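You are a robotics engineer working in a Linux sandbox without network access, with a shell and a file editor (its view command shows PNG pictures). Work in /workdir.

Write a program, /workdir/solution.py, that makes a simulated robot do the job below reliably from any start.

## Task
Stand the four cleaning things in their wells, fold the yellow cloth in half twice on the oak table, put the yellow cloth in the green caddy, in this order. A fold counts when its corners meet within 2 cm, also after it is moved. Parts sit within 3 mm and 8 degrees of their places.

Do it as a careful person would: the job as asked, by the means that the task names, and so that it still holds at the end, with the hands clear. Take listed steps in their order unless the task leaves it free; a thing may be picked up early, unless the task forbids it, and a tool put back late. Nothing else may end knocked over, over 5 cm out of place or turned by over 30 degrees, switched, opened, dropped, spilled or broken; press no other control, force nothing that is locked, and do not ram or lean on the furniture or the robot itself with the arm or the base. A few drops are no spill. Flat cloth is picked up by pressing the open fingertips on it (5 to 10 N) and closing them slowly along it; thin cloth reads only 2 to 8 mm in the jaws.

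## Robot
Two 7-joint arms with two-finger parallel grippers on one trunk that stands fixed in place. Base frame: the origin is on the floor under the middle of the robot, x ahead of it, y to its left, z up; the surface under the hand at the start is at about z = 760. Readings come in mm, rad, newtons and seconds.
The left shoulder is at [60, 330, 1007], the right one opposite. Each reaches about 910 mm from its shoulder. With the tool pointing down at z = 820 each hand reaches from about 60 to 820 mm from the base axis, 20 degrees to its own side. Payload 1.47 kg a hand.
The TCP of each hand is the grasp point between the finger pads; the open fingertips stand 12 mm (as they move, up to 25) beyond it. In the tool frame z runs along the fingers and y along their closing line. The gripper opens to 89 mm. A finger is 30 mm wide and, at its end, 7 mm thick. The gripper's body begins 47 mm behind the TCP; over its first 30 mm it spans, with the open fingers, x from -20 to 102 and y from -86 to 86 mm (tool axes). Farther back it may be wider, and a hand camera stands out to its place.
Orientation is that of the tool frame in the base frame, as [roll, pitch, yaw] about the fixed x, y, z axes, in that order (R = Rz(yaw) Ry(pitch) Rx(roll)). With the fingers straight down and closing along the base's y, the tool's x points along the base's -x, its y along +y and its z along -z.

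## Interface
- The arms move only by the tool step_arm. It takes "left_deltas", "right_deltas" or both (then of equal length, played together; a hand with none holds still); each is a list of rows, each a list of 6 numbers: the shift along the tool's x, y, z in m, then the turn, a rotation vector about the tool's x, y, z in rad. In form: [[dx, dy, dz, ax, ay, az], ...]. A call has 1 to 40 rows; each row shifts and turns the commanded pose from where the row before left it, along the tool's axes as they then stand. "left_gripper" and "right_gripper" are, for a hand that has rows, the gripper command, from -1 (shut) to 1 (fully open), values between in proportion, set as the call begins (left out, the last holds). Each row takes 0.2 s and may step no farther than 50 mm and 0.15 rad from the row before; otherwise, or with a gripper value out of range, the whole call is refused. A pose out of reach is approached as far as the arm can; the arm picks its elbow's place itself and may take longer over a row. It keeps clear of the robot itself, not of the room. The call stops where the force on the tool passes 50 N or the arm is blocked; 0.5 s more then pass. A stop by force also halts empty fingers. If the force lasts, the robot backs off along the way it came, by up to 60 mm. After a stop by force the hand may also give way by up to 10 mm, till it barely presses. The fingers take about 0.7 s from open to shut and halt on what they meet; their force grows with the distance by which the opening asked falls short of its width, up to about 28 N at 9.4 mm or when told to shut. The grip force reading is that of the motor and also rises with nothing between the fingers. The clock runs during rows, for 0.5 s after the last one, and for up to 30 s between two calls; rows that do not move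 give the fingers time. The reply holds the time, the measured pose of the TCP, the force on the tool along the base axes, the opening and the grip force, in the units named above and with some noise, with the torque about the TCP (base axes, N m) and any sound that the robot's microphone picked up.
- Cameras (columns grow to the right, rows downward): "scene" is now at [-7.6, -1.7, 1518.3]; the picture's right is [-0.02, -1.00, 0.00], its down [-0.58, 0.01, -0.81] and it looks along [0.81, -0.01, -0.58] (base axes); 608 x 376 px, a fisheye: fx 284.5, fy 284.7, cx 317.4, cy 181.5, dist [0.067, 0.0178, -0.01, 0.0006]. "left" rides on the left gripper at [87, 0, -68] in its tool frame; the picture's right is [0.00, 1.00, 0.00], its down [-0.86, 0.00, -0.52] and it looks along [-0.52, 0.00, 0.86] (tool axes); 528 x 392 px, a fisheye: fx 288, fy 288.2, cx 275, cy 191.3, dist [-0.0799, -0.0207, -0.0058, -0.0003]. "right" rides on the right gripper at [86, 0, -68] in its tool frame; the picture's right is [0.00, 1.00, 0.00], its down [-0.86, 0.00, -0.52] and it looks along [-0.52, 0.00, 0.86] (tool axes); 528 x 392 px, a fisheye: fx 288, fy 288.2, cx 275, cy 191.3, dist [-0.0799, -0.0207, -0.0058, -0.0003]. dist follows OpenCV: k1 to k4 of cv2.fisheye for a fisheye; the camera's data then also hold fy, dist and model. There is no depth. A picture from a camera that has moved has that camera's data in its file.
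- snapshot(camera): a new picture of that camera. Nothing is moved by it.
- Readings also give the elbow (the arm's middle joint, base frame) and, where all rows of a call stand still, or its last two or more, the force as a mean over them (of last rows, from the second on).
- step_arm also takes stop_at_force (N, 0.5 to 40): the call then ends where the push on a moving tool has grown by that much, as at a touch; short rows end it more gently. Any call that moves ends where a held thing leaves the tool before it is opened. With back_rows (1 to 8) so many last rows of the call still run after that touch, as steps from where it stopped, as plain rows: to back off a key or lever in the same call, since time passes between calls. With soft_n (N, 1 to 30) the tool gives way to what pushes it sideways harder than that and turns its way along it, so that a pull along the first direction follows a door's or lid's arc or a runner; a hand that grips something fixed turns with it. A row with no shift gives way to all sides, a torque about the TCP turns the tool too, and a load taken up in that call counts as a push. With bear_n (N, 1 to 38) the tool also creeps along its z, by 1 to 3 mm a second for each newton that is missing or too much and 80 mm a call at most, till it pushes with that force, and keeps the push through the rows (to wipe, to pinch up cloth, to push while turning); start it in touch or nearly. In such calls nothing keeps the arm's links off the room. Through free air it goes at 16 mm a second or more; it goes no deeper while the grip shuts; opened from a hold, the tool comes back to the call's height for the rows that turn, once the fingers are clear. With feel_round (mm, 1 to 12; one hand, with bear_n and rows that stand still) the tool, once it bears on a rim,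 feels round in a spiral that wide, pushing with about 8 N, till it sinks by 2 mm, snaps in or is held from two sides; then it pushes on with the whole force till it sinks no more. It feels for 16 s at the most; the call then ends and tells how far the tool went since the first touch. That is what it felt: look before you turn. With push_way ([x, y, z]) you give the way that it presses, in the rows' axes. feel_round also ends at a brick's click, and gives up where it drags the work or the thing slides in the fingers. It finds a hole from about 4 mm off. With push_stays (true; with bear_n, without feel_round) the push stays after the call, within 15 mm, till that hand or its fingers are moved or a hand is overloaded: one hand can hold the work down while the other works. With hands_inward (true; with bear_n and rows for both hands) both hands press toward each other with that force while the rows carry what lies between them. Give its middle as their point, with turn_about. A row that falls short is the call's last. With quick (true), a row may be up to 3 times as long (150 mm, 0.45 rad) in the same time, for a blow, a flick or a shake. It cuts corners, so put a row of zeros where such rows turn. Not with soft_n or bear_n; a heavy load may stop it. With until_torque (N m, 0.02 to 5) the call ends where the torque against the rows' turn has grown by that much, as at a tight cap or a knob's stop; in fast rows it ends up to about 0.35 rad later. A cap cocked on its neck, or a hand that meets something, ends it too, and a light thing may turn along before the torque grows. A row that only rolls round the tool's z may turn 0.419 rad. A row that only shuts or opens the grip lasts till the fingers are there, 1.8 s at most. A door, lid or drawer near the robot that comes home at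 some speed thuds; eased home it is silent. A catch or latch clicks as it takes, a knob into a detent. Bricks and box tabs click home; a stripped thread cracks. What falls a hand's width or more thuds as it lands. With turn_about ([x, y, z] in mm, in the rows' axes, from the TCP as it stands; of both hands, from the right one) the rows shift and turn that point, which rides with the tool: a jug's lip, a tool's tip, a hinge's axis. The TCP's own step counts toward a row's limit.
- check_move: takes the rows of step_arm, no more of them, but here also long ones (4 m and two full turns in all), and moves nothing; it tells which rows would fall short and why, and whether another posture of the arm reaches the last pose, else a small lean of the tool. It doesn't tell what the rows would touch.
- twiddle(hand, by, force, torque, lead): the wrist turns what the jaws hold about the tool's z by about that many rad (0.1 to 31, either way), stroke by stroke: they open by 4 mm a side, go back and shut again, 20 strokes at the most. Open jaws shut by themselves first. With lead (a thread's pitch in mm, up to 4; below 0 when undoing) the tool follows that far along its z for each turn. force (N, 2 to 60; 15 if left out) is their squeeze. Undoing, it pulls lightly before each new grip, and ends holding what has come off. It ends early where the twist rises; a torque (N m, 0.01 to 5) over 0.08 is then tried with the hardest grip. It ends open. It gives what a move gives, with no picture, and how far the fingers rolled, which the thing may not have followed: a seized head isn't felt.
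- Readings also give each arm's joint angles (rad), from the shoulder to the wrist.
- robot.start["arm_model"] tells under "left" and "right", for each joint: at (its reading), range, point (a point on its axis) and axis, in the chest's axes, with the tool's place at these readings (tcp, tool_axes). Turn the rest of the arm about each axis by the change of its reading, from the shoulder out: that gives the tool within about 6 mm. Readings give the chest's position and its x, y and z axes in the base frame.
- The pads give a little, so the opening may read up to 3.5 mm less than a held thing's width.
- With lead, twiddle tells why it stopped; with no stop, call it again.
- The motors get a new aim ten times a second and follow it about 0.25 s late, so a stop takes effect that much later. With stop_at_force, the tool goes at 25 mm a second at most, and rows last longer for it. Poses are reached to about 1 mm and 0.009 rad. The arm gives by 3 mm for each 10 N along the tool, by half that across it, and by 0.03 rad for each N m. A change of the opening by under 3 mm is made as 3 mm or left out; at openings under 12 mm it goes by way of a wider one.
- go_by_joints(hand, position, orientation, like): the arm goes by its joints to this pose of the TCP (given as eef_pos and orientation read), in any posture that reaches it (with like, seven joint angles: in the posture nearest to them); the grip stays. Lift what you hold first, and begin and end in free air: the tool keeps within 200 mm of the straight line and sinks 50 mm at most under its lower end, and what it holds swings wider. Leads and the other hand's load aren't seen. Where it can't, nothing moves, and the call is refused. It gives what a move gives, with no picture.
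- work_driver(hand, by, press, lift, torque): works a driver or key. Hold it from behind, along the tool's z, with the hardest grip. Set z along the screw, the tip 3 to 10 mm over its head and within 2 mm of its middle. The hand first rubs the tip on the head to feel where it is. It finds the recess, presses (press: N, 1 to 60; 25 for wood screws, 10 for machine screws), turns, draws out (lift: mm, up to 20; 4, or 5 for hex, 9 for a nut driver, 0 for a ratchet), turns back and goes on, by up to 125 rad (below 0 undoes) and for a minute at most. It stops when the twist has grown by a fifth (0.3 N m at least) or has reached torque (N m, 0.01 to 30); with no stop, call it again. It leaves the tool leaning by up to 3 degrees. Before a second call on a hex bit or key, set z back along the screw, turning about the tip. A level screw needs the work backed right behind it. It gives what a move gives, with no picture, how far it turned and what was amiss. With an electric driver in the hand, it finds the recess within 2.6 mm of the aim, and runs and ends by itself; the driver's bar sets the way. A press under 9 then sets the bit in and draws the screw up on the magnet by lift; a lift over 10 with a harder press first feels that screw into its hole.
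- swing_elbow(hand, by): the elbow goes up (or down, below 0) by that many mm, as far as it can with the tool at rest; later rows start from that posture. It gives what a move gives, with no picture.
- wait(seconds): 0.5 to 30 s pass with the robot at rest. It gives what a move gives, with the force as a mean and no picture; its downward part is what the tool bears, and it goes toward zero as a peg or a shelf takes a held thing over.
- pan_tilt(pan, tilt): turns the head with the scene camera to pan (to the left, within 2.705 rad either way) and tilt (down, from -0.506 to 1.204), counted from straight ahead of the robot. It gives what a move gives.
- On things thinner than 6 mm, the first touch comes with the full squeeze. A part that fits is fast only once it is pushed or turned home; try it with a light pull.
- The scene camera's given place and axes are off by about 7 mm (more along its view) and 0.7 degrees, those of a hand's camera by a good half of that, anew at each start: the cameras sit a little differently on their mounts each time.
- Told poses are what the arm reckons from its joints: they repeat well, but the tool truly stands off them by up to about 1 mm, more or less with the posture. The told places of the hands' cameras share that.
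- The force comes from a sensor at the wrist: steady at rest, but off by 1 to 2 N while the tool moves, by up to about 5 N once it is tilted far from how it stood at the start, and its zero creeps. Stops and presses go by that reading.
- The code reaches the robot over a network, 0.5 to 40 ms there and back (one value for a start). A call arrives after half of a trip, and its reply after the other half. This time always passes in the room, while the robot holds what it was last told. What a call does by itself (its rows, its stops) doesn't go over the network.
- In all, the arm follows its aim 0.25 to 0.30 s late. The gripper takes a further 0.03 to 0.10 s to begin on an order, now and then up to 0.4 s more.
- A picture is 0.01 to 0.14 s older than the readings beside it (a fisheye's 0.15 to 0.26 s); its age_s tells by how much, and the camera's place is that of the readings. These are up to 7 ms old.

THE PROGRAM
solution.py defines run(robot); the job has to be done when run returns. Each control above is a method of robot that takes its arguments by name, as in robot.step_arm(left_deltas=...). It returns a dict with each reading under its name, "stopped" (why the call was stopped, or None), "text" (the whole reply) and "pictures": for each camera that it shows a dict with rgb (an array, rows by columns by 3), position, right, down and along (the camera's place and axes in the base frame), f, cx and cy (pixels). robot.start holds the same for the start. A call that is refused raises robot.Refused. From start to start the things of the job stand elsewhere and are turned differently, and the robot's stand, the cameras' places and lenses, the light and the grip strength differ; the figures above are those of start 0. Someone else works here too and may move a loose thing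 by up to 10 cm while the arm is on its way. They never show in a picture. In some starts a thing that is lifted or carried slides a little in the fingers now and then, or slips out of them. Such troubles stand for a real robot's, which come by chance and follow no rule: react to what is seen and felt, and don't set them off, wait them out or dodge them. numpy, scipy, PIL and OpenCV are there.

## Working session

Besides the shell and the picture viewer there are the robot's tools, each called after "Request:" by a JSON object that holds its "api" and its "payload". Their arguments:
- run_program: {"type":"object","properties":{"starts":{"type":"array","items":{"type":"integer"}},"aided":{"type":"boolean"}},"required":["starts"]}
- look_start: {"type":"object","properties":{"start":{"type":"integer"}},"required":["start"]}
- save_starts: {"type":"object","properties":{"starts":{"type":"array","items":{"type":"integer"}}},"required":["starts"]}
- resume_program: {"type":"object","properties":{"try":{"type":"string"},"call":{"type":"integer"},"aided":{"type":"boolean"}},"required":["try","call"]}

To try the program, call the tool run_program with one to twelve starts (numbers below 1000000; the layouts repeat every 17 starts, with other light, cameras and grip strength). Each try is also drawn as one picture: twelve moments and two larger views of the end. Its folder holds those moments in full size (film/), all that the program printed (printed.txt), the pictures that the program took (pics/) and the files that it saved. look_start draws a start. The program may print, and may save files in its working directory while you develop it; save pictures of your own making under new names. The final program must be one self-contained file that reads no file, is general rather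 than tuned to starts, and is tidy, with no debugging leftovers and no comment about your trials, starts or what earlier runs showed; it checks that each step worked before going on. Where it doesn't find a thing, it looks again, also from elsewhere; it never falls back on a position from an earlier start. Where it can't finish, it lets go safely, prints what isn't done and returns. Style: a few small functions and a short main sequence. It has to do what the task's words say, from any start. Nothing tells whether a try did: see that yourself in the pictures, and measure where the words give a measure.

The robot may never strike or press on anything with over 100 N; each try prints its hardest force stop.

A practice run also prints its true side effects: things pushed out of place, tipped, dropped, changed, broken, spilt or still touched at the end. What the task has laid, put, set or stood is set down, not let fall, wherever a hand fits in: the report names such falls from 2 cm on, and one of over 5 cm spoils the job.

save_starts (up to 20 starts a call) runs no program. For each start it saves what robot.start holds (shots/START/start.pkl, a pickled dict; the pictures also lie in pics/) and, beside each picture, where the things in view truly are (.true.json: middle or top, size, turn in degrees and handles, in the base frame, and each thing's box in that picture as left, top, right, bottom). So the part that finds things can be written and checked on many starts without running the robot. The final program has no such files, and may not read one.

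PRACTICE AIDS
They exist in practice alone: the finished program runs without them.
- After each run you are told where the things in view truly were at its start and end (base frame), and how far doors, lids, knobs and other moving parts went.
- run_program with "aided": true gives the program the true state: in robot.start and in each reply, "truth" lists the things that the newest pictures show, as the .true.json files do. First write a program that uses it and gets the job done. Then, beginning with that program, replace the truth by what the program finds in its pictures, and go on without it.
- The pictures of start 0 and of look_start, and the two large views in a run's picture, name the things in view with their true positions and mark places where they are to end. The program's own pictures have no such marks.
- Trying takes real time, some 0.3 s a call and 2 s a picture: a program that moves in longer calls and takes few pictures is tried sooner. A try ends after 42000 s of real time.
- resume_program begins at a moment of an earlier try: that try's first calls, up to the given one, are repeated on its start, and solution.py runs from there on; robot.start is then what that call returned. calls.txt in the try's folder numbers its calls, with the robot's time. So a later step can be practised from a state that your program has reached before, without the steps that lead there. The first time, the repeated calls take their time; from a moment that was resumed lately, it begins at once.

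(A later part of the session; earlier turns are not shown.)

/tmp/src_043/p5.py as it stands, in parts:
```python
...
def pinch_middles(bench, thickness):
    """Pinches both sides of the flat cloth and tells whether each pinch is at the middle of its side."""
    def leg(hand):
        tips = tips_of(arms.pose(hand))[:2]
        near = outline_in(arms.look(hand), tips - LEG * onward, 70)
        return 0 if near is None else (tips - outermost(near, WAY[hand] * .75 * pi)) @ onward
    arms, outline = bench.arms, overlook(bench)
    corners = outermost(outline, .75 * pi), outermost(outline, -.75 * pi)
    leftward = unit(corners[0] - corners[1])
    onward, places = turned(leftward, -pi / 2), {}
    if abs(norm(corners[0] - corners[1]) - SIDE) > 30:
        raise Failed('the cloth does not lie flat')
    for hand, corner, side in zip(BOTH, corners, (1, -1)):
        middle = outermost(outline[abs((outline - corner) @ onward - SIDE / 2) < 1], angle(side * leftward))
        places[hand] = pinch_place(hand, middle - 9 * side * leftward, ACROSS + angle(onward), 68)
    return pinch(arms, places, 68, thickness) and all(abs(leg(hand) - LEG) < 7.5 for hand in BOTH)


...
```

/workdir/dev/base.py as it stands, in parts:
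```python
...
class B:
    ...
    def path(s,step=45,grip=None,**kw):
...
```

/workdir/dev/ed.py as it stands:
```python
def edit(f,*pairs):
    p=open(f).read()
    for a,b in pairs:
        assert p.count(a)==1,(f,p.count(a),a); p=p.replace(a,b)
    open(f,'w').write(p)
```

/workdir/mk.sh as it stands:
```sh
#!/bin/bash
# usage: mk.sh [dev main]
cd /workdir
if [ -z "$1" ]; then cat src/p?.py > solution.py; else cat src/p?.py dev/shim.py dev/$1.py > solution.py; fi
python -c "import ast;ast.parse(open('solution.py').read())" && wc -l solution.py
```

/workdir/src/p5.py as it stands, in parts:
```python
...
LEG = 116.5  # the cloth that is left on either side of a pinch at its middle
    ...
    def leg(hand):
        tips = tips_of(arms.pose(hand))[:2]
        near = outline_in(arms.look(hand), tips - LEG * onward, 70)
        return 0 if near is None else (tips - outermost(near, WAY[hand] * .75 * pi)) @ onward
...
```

```bash
cd /workdir && cat src/p5.py
```

```text
# ---------------------------------------------------------------- handling the cloth

LEG = 116.5  # the cloth that is left on either side of a pinch at its middle
INSET = 52  # from the corners of the folded cloth to a grip on its faces


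def tips_at(hand, xy, height, yaw, lean=(0, 0), limit=620):
    """The pose with the shut fingertips at this height over the table."""
    return reaching(hand, at_height(xy, TABLE + height), yaw, lean, (0, 0, TIP), limit)


def tips_of(q):
    return q[:3] + TIP * tool_axes(q)[:, 2]


def setback(opening):
    """How far open fingertips stand behind shut ones."""
    return np.interp(opening, [35, 44, 67, 89], [0, .9, 4.9, 12])


def cloth_lane(bench):
    """The y of the middle of the bare lane, as near to both arms as can be, in which the cloth is worked."""
    rim = bench.caddy.point(*np.meshgrid([-126, 126], [-96, 96]))[..., 1].min()
    left = min(-60, rim - 22, *(bench.caddy.well(item)[1] - 100 for item in ITEMS))
    for y in np.arange(left - SIDE / 2, -450, -4):
        if np.sum(abs(bench.bare - y) < SIDE / 2 + 16) >= SIDE / 2 + 15:
            return y
    raise Failed('there is no room to spread the cloth')


def overlook(bench):
    """Looks down on the cloth with the right hand and returns its outline."""
    for aside in ((0, 0), (0, 0), (0, 0), (0, -200), (150, 0), (-100, 100)):
        centre = np.add(bench.cloth, aside)
        bench.arms.move({RIGHT: viewpoint(RIGHT, centre - [62, 0], 1160, -pi)}, opening=0)
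        bench.view = bench.arms.look(RIGHT)
        outline = outline_in(bench.view, centre)
        if outline is not None:
            bench.cloth = middle_of(outline)
            if norm((bench.cloth - centre) * [1, .3]) < 35:
                return outline
    raise Failed('the cloth is not to be seen')


def press_level(arms, hands, force):
    """Presses the open fingers down and tips each hand till both of its fingers bear alike."""
    def twist(hand):
        return tool_axes(arms.pose(hand))[:, 0] @ arms.read(hand, 'torque')
    free = {hand: twist(hand) for hand in hands}
    arms.stay(hands, 5, bear_n=force)
    for _ in range(3):
        uneven = {hand: twist(hand) - free[hand] for hand in hands}
        if all(abs(uneven[hand]) < .07 and arms.read(hand, 'contact_force')[2] > force / 2 for hand in hands):
            break
        arms.step({hand: [[0, 0, 0, .07 * uneven[hand], 0, 0], [0] * 6, [0] * 6] for hand in hands}, bear_n=force)


def slide(arms, start, yaw, way, opening=76, hand=RIGHT, base=0):
    """Presses a hand's open fingers on the cloth and slides it along a way of places and turns."""
    down = tips_at(hand, start, base + 7 - setback(opening), yaw, limit=640)
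    arms.move({hand: tips_at(hand, start, 70, yaw)}, {hand: down}, opening=opening)
    press_level(arms, [hand], 6)
    q = arms.pose(hand)
    arms.attempt(*({hand: q + [*(xy - start), 0, turn, 0, 0]} for xy, turn in way), stride=20, bear_n=6)
    arms.lift([hand], 70)


def pinch_place(hand, xy, yaw, opening, limit=640):
    """The pose with both open fingertips on the table, leaning about the closing line if the arm needs it."""
    outward = heading(yaw) * np.sign(heading(yaw) @ (xy - SHOULDER[hand][:2]))
    for lean in np.arange(0, .6, .02):
        q = tips_at(hand, xy + min(8, 80 * lean) * outward, 15 * np.sin(lean) - setback(opening), yaw, lean * outward, 999)
        if stretch_of(hand, raised(q, 12)) < limit:
            break
    return q


def pinch(arms, places, opening):
    """Pinches up a ridge of cloth at each hand's place and tells whether all hands hold one."""
    hands = list(places)
    arms.move({hand: reaching(hand, q[:3] + [0, 0, 60], q[3], q[4:], limit=642) for hand, q in places.items()}, opening=opening)
    arms.move({hand: raised(q, 7) for hand, q in places.items()})
    press_level(arms, hands, 8)
    arms.stay(hands, 2, bear_n=8, opening=0)
    arms.attempt({hand: raised(arms.pose(hand), 12) for hand in hands})
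    return all(1.5 < arms.read(hand, 'grip_width') < 7 for hand in hands)


def unpinch(arms, hands, opening, onward=0):
    """Opens the fingers while they press on the cloth, which draws its ridge flat."""
    count = int(np.ceil(opening / 18))
    arms.stay(hands, 4, bear_n=7)
    for k in range(count):
        rows = {hand: [[*tool_axes(arms.pose(hand))[0] * onward / count / 3000, 0, 0, 0]] * 3 for hand in hands}
        arms.step(rows, opening=opening * (k + 1) / count, bear_n=7)
    arms.lift(hands, 50, stride=25)


def draw_taut(arms, holding_at, span):
    """Parts the hands, which hold the cloth between them, till it pulls. Returns a span just short of that."""
    def tension():
        return (arms.read(RIGHT, 'contact_force') - arms.read(LEFT, 'contact_force'))[1] / 2
    slack = tension()
    for span in np.arange(span + 7, SIDE + 20, 7):
        arms.move(holding_at(span))
        if tension() > slack + .6:
            return span - 5.5
    raise Failed('the cloth has slipped from a hand')


def fetch_heap(bench):
    """Slides the heap till the left hand can reach its corner. Returns its outline."""
    for _ in range(4):
        outline = overlook(bench)
        corners = heap_corners(outline)
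        shift = np.minimum([bench.edge + 180, bench.lane + 110] - corners[LEFT], [0, 200])
        if norm(corners[LEFT] - [30, 0] - SHOULDER[LEFT][:2]) < 725 or norm(shift) < 45:
            break
        corner, along = side_from(outline, corners[LEFT], 1)
        start = corner + 70 * along + 52 * turned(along, pi / 2)
        slide(bench.arms, start, wrap(angle(along), -1.5 * pi), [(start + shift, 0)], 60)
    return outline


def bare_corners(bench, outline):
    """Draws the heap's corners out from under pleats that lie next to them. Returns its outline."""
    for hand in BOTH * 2:
        corner = heap_corners(outline)[hand]
        if is_pleated(bench.view, outline, corner, WAY[hand]):
            along = bend_of(outline, corner, -WAY[hand], 44)[1]
            out = np.maximum(corner - 40 * along, [bench.edge + 12, -np.inf])
            slide(bench.arms, corner + 2 * along, angle(along) - pi, [(out, 0)], 0)
            outline = overlook(bench)
    return outline


def take_corner(arms, hand, outline):
    """Pinches the side of the cloth next to a corner and tells whether that worked."""
    way, straight = WAY[hand], ACROSS if hand == LEFT else -pi / 2

    def place(inward, opening):
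        yaw = straight + wrap(angle(along) - pi)
        return pinch_place(hand, corner + inward * along + 5 * turned(along, way * pi / 2), yaw, opening)
    corner, along = side_from(outline, heap_corners(outline)[hand], way)
    for inward, opening in ((29, 42), (44, 50), (58, 50), (36, 56)):
        q = place(inward, opening)
        arms.move({hand: reaching(hand, q[:3] + [0, 0, 110], q[3], q[4:], limit=642)}, opening=opening)
        outline = outline_in(arms.look(hand), corner)
        if outline is None or norm(outline - corner, axis=1).min() > 30:
            return False
        near = outline[norm(outline - corner, axis=1) < 36]
        corner, along = side_from(outline, outermost(near, angle(along) - way * .75 * pi), way)
        if pinch(arms, {hand: place(inward, opening)}, opening):
            return True
        unpinch(arms, [hand], opening + 6)
    return False


def take_corners(bench):
    """Takes the heap by the two corners of its open hem."""
    arms = bench.arms
    for _ in range(3):
        outline = bare_corners(bench, fetch_heap(bench))
        arms.park(RIGHT)
        if take_corner(arms, LEFT, outline):
            q = arms.pose(LEFT)
            arms.move({LEFT: tips_at(LEFT, tips_of(q)[:2], 25, q[3], -.5 * heading(q[3]))})
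            if take_corner(arms, RIGHT, outline):
                return
            arms.move({LEFT: q})
            unpinch(arms, [LEFT], 48)
        arms.park(LEFT)
    raise Failed('its corners cannot be pinched')


def spread(bench):
    """Takes the heap up by two corners and draws it flat onto the table over the front edge."""
    arms = bench.arms

    def holding_at(x, span, height):
        lean = .15 * (height > 20)
        return {LEFT: tips_at(LEFT, (bench.edge + x, bench.lane + span / 2), height, ACROSS, (0, -lean)),
                RIGHT: tips_at(RIGHT, (bench.edge + x, bench.lane - span / 2), height, -pi / 2, (0, lean))}
    bench.lane = cloth_lane(bench)
    take_corners(bench)
    arms.lift(BOTH, 90, stride=30)
    arms.move(holding_at(60, 245, 285), stride=30)
    span = draw_taut(arms, lambda span: holding_at(60, span, 285), 245)
    arms.move(*(holding_at(x, span, height) for x, height in ((-50, 285), (-50, 90), (60, 35), (230, 22))), stride=35)
    arms.move(holding_at(238, span, 7), stride=12)
    unpinch(arms, BOTH, 36, 11)
    bench.cloth = (bench.edge + 135, bench.lane)
    arms.park(LEFT)


def pinch_middles(bench, opening, thickness, slack):
    """Pinches both sides of the flat cloth and tells whether each pinch is at the middle of its side."""
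    def leg(hand):
        tips = tips_of(arms.pose(hand))[:2]
        near = outline_in(arms.look(hand), tips - LEG * onward, 70)
        return 0 if near is None else (tips - outermost(near, WAY[hand] * .75 * pi)) @ onward
    arms, outline, places = bench.arms, overlook(bench), {}
    corners, onward = near_corners(bench.view, outline)
    if abs(norm(corners[LEFT] - corners[RIGHT]) - SIDE) > 30:
        raise Failed('the cloth does not lie flat')
    for hand in BOTH:
        outward, rest = turned(onward, WAY[hand] * pi / 2), SIDE / 2 + .7 - (outline - corners[hand]) @ onward
        middle = outermost((outline + np.outer(rest, onward))[abs(rest) < 1], angle(outward))
        places[hand] = pinch_place(hand, middle - 9 * outward, ACROSS + angle(onward), opening, 646)
    held = pinch(arms, places, opening) and arms.read(LEFT, 'grip_width') > thickness
    return held and all(abs(leg(hand) - LEG) < slack for hand in BOTH)


def flatten(bench):
    """Undoes the pinches at the middles, only ever pulling at the near half, which a push would pleat."""
    arms = bench.arms
    reach = [x for x in range(41) if stretch_of(LEFT, arms.pose(LEFT) + [x, 0, 0, 0, 0, 0]) < 644]
    unpinch(arms, BOTH, 80, max(reach, default=0))
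    arms.park(LEFT)
    outline = overlook(bench)
    corners, onward = near_corners(bench.view, outline)
    starts = {hand: corners[hand] + turned((30, -14 * WAY[hand]), angle(onward)) for hand in BOTH}
    for height in (60, 8):
        arms.move({hand: tips_at(hand, starts[hand], height, ACROSS, limit=640) for hand in BOTH}, opening=0)
    arms.stay(BOTH, 6, bear_n=6)
    drawn = {hand: arms.pose(hand) + [bench.edge - 16 - corners[hand][0], 0, 0, 0, 0, 0] for hand in BOTH}
    arms.attempt(drawn, stride=8, bear_n=6)
    arms.lift(BOTH, 60)
    arms.park(LEFT)


def fold_once(bench):
    """Lifts the flat cloth by the middles of its sides, so that it hangs double, and lays it down.

    A thick, double ridge in the left hand is tried for first: it leaves a stiff crease that carries the next fold.
    The corners are dragged along the table before the rest comes down, so that none is tucked under.
    """
    arms = bench.arms

    def holding_at(x, span, height):
        return {hand: tips_at(hand, (bench.edge + x, bench.lane + side * span / 2), height, ACROSS)
                for hand, side in zip(BOTH, (1, -1))}
    for opening, thickness, slack in ((69, 3.05, 5.5), (71, 3.05, 5.5), (67, 3.05, 5.5), (73, 3.05, 7.5), (69, 1.5, 7.5)):
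        if pinch_middles(bench, opening, thickness, slack):
            break
        flatten(bench)
    else:
        raise Failed('its middle cannot be pinched')
    arms.move(holding_at(170, 252, 160), stride=25)
    span = draw_taut(arms, lambda span: holding_at(170, span, 160), 252)
    for x, height in ((195, 128), (160, 107), (135, 104), (110, 101)):
        arms.move(holding_at(x, span, height), stride=12)
    arms.move(holding_at(80, span, 55), holding_at(45, span, 8), stride=20)
    arms.stay(BOTH, opening=25)
    arms.lift(BOTH, 70, stride=25)
    bench.cloth = (bench.edge + 100, bench.lane)
    arms.park(LEFT)


def check_fold(outline, size):
    """Makes sure that the cloth is of the size that its folds should have left, and returns its box."""
    box = outline is not None and box_of(outline)
    if not box or abs(box.size - size).max() > 30:
        raise Failed('the corners do not meet')
    return box


def turn_to_edge(bench, overhang, size):
    """Gives the folded cloth a quarter turn and slides its near end over the table's edge."""
    box = check_fold(overlook(bench), size)
    length, turn = box.size[1] - 8, pi / 2 - box.yaw
    clear = np.array([bench.edge + length / 2 - 3, min(box.middle[1], bench.lane + SIDE / 2 - .56 * length - 5)])
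    bench.cloth = np.array([bench.edge + length / 2 - overhang, bench.lane + 65])
    slide(bench.arms, box.middle, box.yaw - pi,
          [((box.middle + 2 * clear) / 3, .2 * turn), (clear, .45 * turn), (clear, turn), (bench.cloth, turn)])


def square_up(bench, overhang, length):
    """Slides the folded cloth till it overhangs the table squarely. Returns its near left corner.

    An end that droops looks shorter than it is, so it is reckoned to be at least this length from the other end.
    """
    for attempt in range(6):
        outline = overlook(bench)
        box, corner = box_of(outline), left_corner(outline, -1)
        corner[0] = min(corner[0], left_corner(outline, 1)[0] - length)
        excess = bench.edge - overhang - corner[0]
        if abs(excess) < 4 + attempt / 2 and abs(box.yaw) < .06 + .02 * attempt:
            return corner
        slide(bench.arms, box.middle, box.yaw - pi / 2, [(box.middle + [excess + np.clip(excess, -4, 4), 0], -1.1 * box.yaw)])
    raise Failed('it cannot be brought to the edge')


def swing_of(bench):
    """How far the left hand has to point to the right to reach the cloth at the table's edge."""
    return np.clip((bench.lane + 225) / 400, -.35, 0)


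def pitched(bench, x, y, height, pitch):
    """The left hand by its fingertips, pitched down from level, with its closing line in the x-z plane."""
    level = tool_axes(pose((0, 0, 0), ACROSS + swing_of(bench), pi / 2 * heading(swing_of(bench))))
    axes = Rotation.from_rotvec([0, pitch, 0]).as_matrix() @ level
    return {LEFT: pose_of([x, y, TABLE + height] - TIP * axes[:, 2], axes, ACROSS)}


def scoop(bench, overhang, length, thickness):
    """Grips the overhanging end of the folded cloth by its faces, with all of its layers.

    The overhang has to let a finger under without drooping. Returns the grip's x and y and its depth.
    """
    arms, x = bench.arms, bench.edge + 4.5 + 15 * swing_of(bench)
    for attempt, more in enumerate((0, 4, -3, 2)):
        corner = square_up(bench, overhang + more, length)
        y = corner[1] - INSET
        way_in = [{LEFT: reaching(LEFT, (x - 25, y + 60, 960), ACROSS)}, pitched(bench, x - 50, y, 120, .45),
                  pitched(bench, x - 50, y, -2.5, .35), pitched(bench, x, y, -2.5, .35)]
        arms.park(RIGHT)
        arms.move(way_in[0], opening=72)
        arms.move(*way_in[1:], stride=30)
        arms.move(pitched(bench, x, y, 21.5, .35), stride=12, opening=50)
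        arms.stay([LEFT], opening=0)
        if thickness - .15 * attempt < arms.read(LEFT, 'grip_width') < 7:
            return x, y, x - corner[0]
        arms.stay([LEFT], opening=50)
        arms.move(*way_in[::-1], stride=20)
        arms.park(LEFT)
        slide(arms, bench.cloth, -pi / 2, [(bench.cloth + [30, 0], 0)])
    raise Failed('its layers cannot be gripped')


def smooth_flap(bench):
    """Turns back a flap that lies on the folded cloth: one finger pins the cloth, the other one opens into the flap."""
    arms, way = bench.arms, heading(-1.08)
    for inward in ((92, 62), (100, 52)):
        outline = overlook(bench)
        if not has_flap(bench.view, outline):
            return
        start = outermost(outline, .25 * pi) - inward
        arms.move(*({RIGHT: tips_at(RIGHT, start, height, angle(way) - pi / 2)} for height in (60, 10)))
        arms.stay([RIGHT], 6, bear_n=3)
        for opening in range(11, 89, 11):
            shift = at_height(5.5 * way, setback(opening - 11) - setback(opening)) @ tool_axes(arms.pose(RIGHT))
            arms.step({RIGHT: [[*shift / 1000, 0, 0, 0], [0] * 6]}, opening=opening, bear_n=3)
        arms.lift([RIGHT], 60, stride=25)


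def fold_again(bench):
    """Carries the near end of the folded strip over onto its far end."""
    arms = bench.arms
    turn_to_edge(bench, 26, (SIDE / 2, SIDE))
    x, y, depth = scoop(bench, 25, SIDE + 8, 2)

    def stretch(back):
        return stretch_of(LEFT, pitched(bench, x + SIDE - back - 26 - 2 * depth, y, 20, 1.5)[LEFT])
    back = next((back for back in range(0, 70, 5) if stretch(back) < 625), 70)
    way = [(-back / 2, 35, .55), (-back - 15, 55, .7)] if back else []
    way += [(-back - 20 * (back > 0), 85, 1), (10 - back, 120, 1.3), (60 - back, 125, 1.5)]
    arms.move(*(pitched(bench, x + on, y, height, pitch) for on, height, pitch in way), stride=20)
    outline = outline_in(arms.look(LEFT), (x + 120, y))
    if outline is None or arms.read(LEFT, 'grip_width') < 1.2:
        raise Failed('it has slipped from the jaws')
    far = left_corner(outline, 1)
    x, y = far - [depth + 11, INSET + 6]
    arms.move(*(pitched(bench, x - short, y, height, 1.5) for short, height in ((55, 100), (15, 55), (0, 20))), stride=15)
    arms.stay([LEFT], opening=36)
    arms.move(pitched(bench, x + 8, y, 65, 1.4), stride=12)
    bench.cloth = far - SIDE / 4
    arms.park(LEFT)
    smooth_flap(bench)


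def lay_in_tray(bench):
    """Lays the hanging cloth into the tray, turned over, so that it cannot curl under. Returns the hand's yaw."""
    def laying(on, height, lean):
        way = heading(yaw - pi / 2)
        place = tray + on * way + (SIDE / 4 - INSET) * heading(yaw)
        return {LEFT: tips_at(LEFT, place, TRAY - TABLE + height, yaw, -lean * way, 640)}
    arms = bench.arms
    for _ in range(3):
        arms.move({LEFT: tips_at(LEFT, bench.caddy.middle - [120, 160], 285, ACROSS)}, stride=30)
        if not bench.follow_caddy(arms.look(LEFT), 0):
            break
    tray = bench.caddy.point(29)
    yaw = wrap(bench.caddy.yaw, azimuth(LEFT, tray) - pi - .4, pi)
    arms.move(laying(-66, 280, 0), stride=30)
    arms.move(laying(-66, 170, 0), laying(-66, 118, .2), laying(-35, 90, .4), laying(-5, 62, .5),
              laying(23, 36, .45), laying(43, 11, .35), stride=18)
    arms.stay([LEFT], opening=22)
    arms.move(laying(57, 26, .35), laying(69, 55, .35), laying(69, 170, .2), stride=15)
    return yaw


def check_tray(bench, slack):
    """Makes sure that the cloth lies folded and this near to the tray's middle, and returns its outline."""
    outline = outline_in(bench.look_at_caddy(), bench.caddy.point(29), 130, TRAY + 6)
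    if norm(check_fold(outline, SIDE / 2).middle - bench.caddy.point(29)) > slack:
        raise Failed('it does not lie in the tray')
    return outline


def stroke_corners(arms, corner, yaw):
    """Strokes the slack of the cloth in the tray out toward its open side and pats its corners down."""
    over, *stroke = ({LEFT: tips_at(LEFT, corner + turned(inward, yaw), TRAY - TABLE + height, yaw, limit=640)}
                     for inward, height in (((-19, 50), 140), ((-19, 50), 17), ((-19, 11), 11)))
    arms.move(over, stride=30)
    arms.move(*stroke, stride=10)
    arms.stay([LEFT], 5, bear_n=3)
    arms.lift([LEFT], 140, stride=25)


def clear_walls(bench, yaw):
    """Slides the cloth to the tray's middle if it has come to lie against a wall."""
    off = box_of(check_tray(bench, 50)).middle - bench.caddy.point(29)
    if norm(off) > 16:
        goal = bench.caddy.point(29) + 25 * heading(yaw)
        bench.arms.move({LEFT: tips_at(LEFT, goal + off, 150, yaw)}, stride=30)
        slide(bench.arms, goal + off, yaw, [(goal, 0)], 70, LEFT, TRAY - TABLE)
        bench.arms.lift([LEFT], 80)
        check_tray(bench, 30)


def put_in_caddy(bench):
    """Takes the folded cloth by its open side, next to its corners, and lays it into the caddy."""
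    turn_to_edge(bench, 23, SIDE / 2)
    x, y, _ = scoop(bench, 23, SIDE / 2 - 10, 3.8)
    bench.arms.move(*(pitched(bench, x + on, y, height, pitch)
                      for on, height, pitch in ((5, 60, .7), (35, 130, 1.2), (55, 200, 1.4))), stride=25)
    yaw = lay_in_tray(bench)
    stroke_corners(bench.arms, outermost(check_tray(bench, 45), yaw - pi / 4), yaw)
    clear_walls(bench, yaw)
```

```bash
cd /workdir && python3 - <<'E'
import sys; sys.path.insert(0,'dev')
from ed import edit
edit('src/p5.py',
 ("def pinch_middles(bench, opening, thickness, slack):","def pinch_middles(bench, opening, thickness):"),
 ("abs(leg(hand) - LEG) < slack for hand in BOTH)","abs(leg(hand) - LEG) < 7.5 for hand in BOTH)"),
 ("""    for opening, thickness, slack in ((69, 3.05, 5.5), (71, 3.05, 5.5), (67, 3.05, 5.5), (73, 3.05, 7.5), (69, 1.5, 7.5)):
        if pinch_middles(bench, opening, thickness, slack):""",
  """    for opening, thickness in ((69, 3.05), (71, 3.05), (67, 3.05), (73, 3.05), (69, 1.5)):
        if pinch_middles(bench, opening, thickness):"""))
E
./mk.sh && diff solution.py old/solution_111.py; cp solution.py old/solution_112.py; cp -r src old/src_112; python3 -m py_compile solution.py && echo ok; ls runs | tail -3
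```

```text
1394 solution.py
1123c1123
< def pinch_middles(bench, opening, thickness):
---
> def pinch_middles(bench, opening, thickness, slack):
1138c1138
<     return held and all(abs(leg(hand) - LEG) < 7.5 for hand in BOTH)
---
>     return held and all(abs(leg(hand) - LEG) < slack for hand in BOTH)
1170,1171c1170,1171
<     for opening, thickness in ((69, 3.05), (71, 3.05), (67, 3.05), (73, 3.05), (69, 1.5)):
<         if pinch_middles(bench, opening, thickness):
---
>     for opening, thickness, slack in ((69, 3.05, 5.5), (71, 3.05, 5.5), (67, 3.05, 5.5), (73, 3.05, 7.5), (69, 1.5, 7.5)):
>         if pinch_middles(bench, opening, thickness, slack):
ok
111_start232
111_start233
111_start234
```

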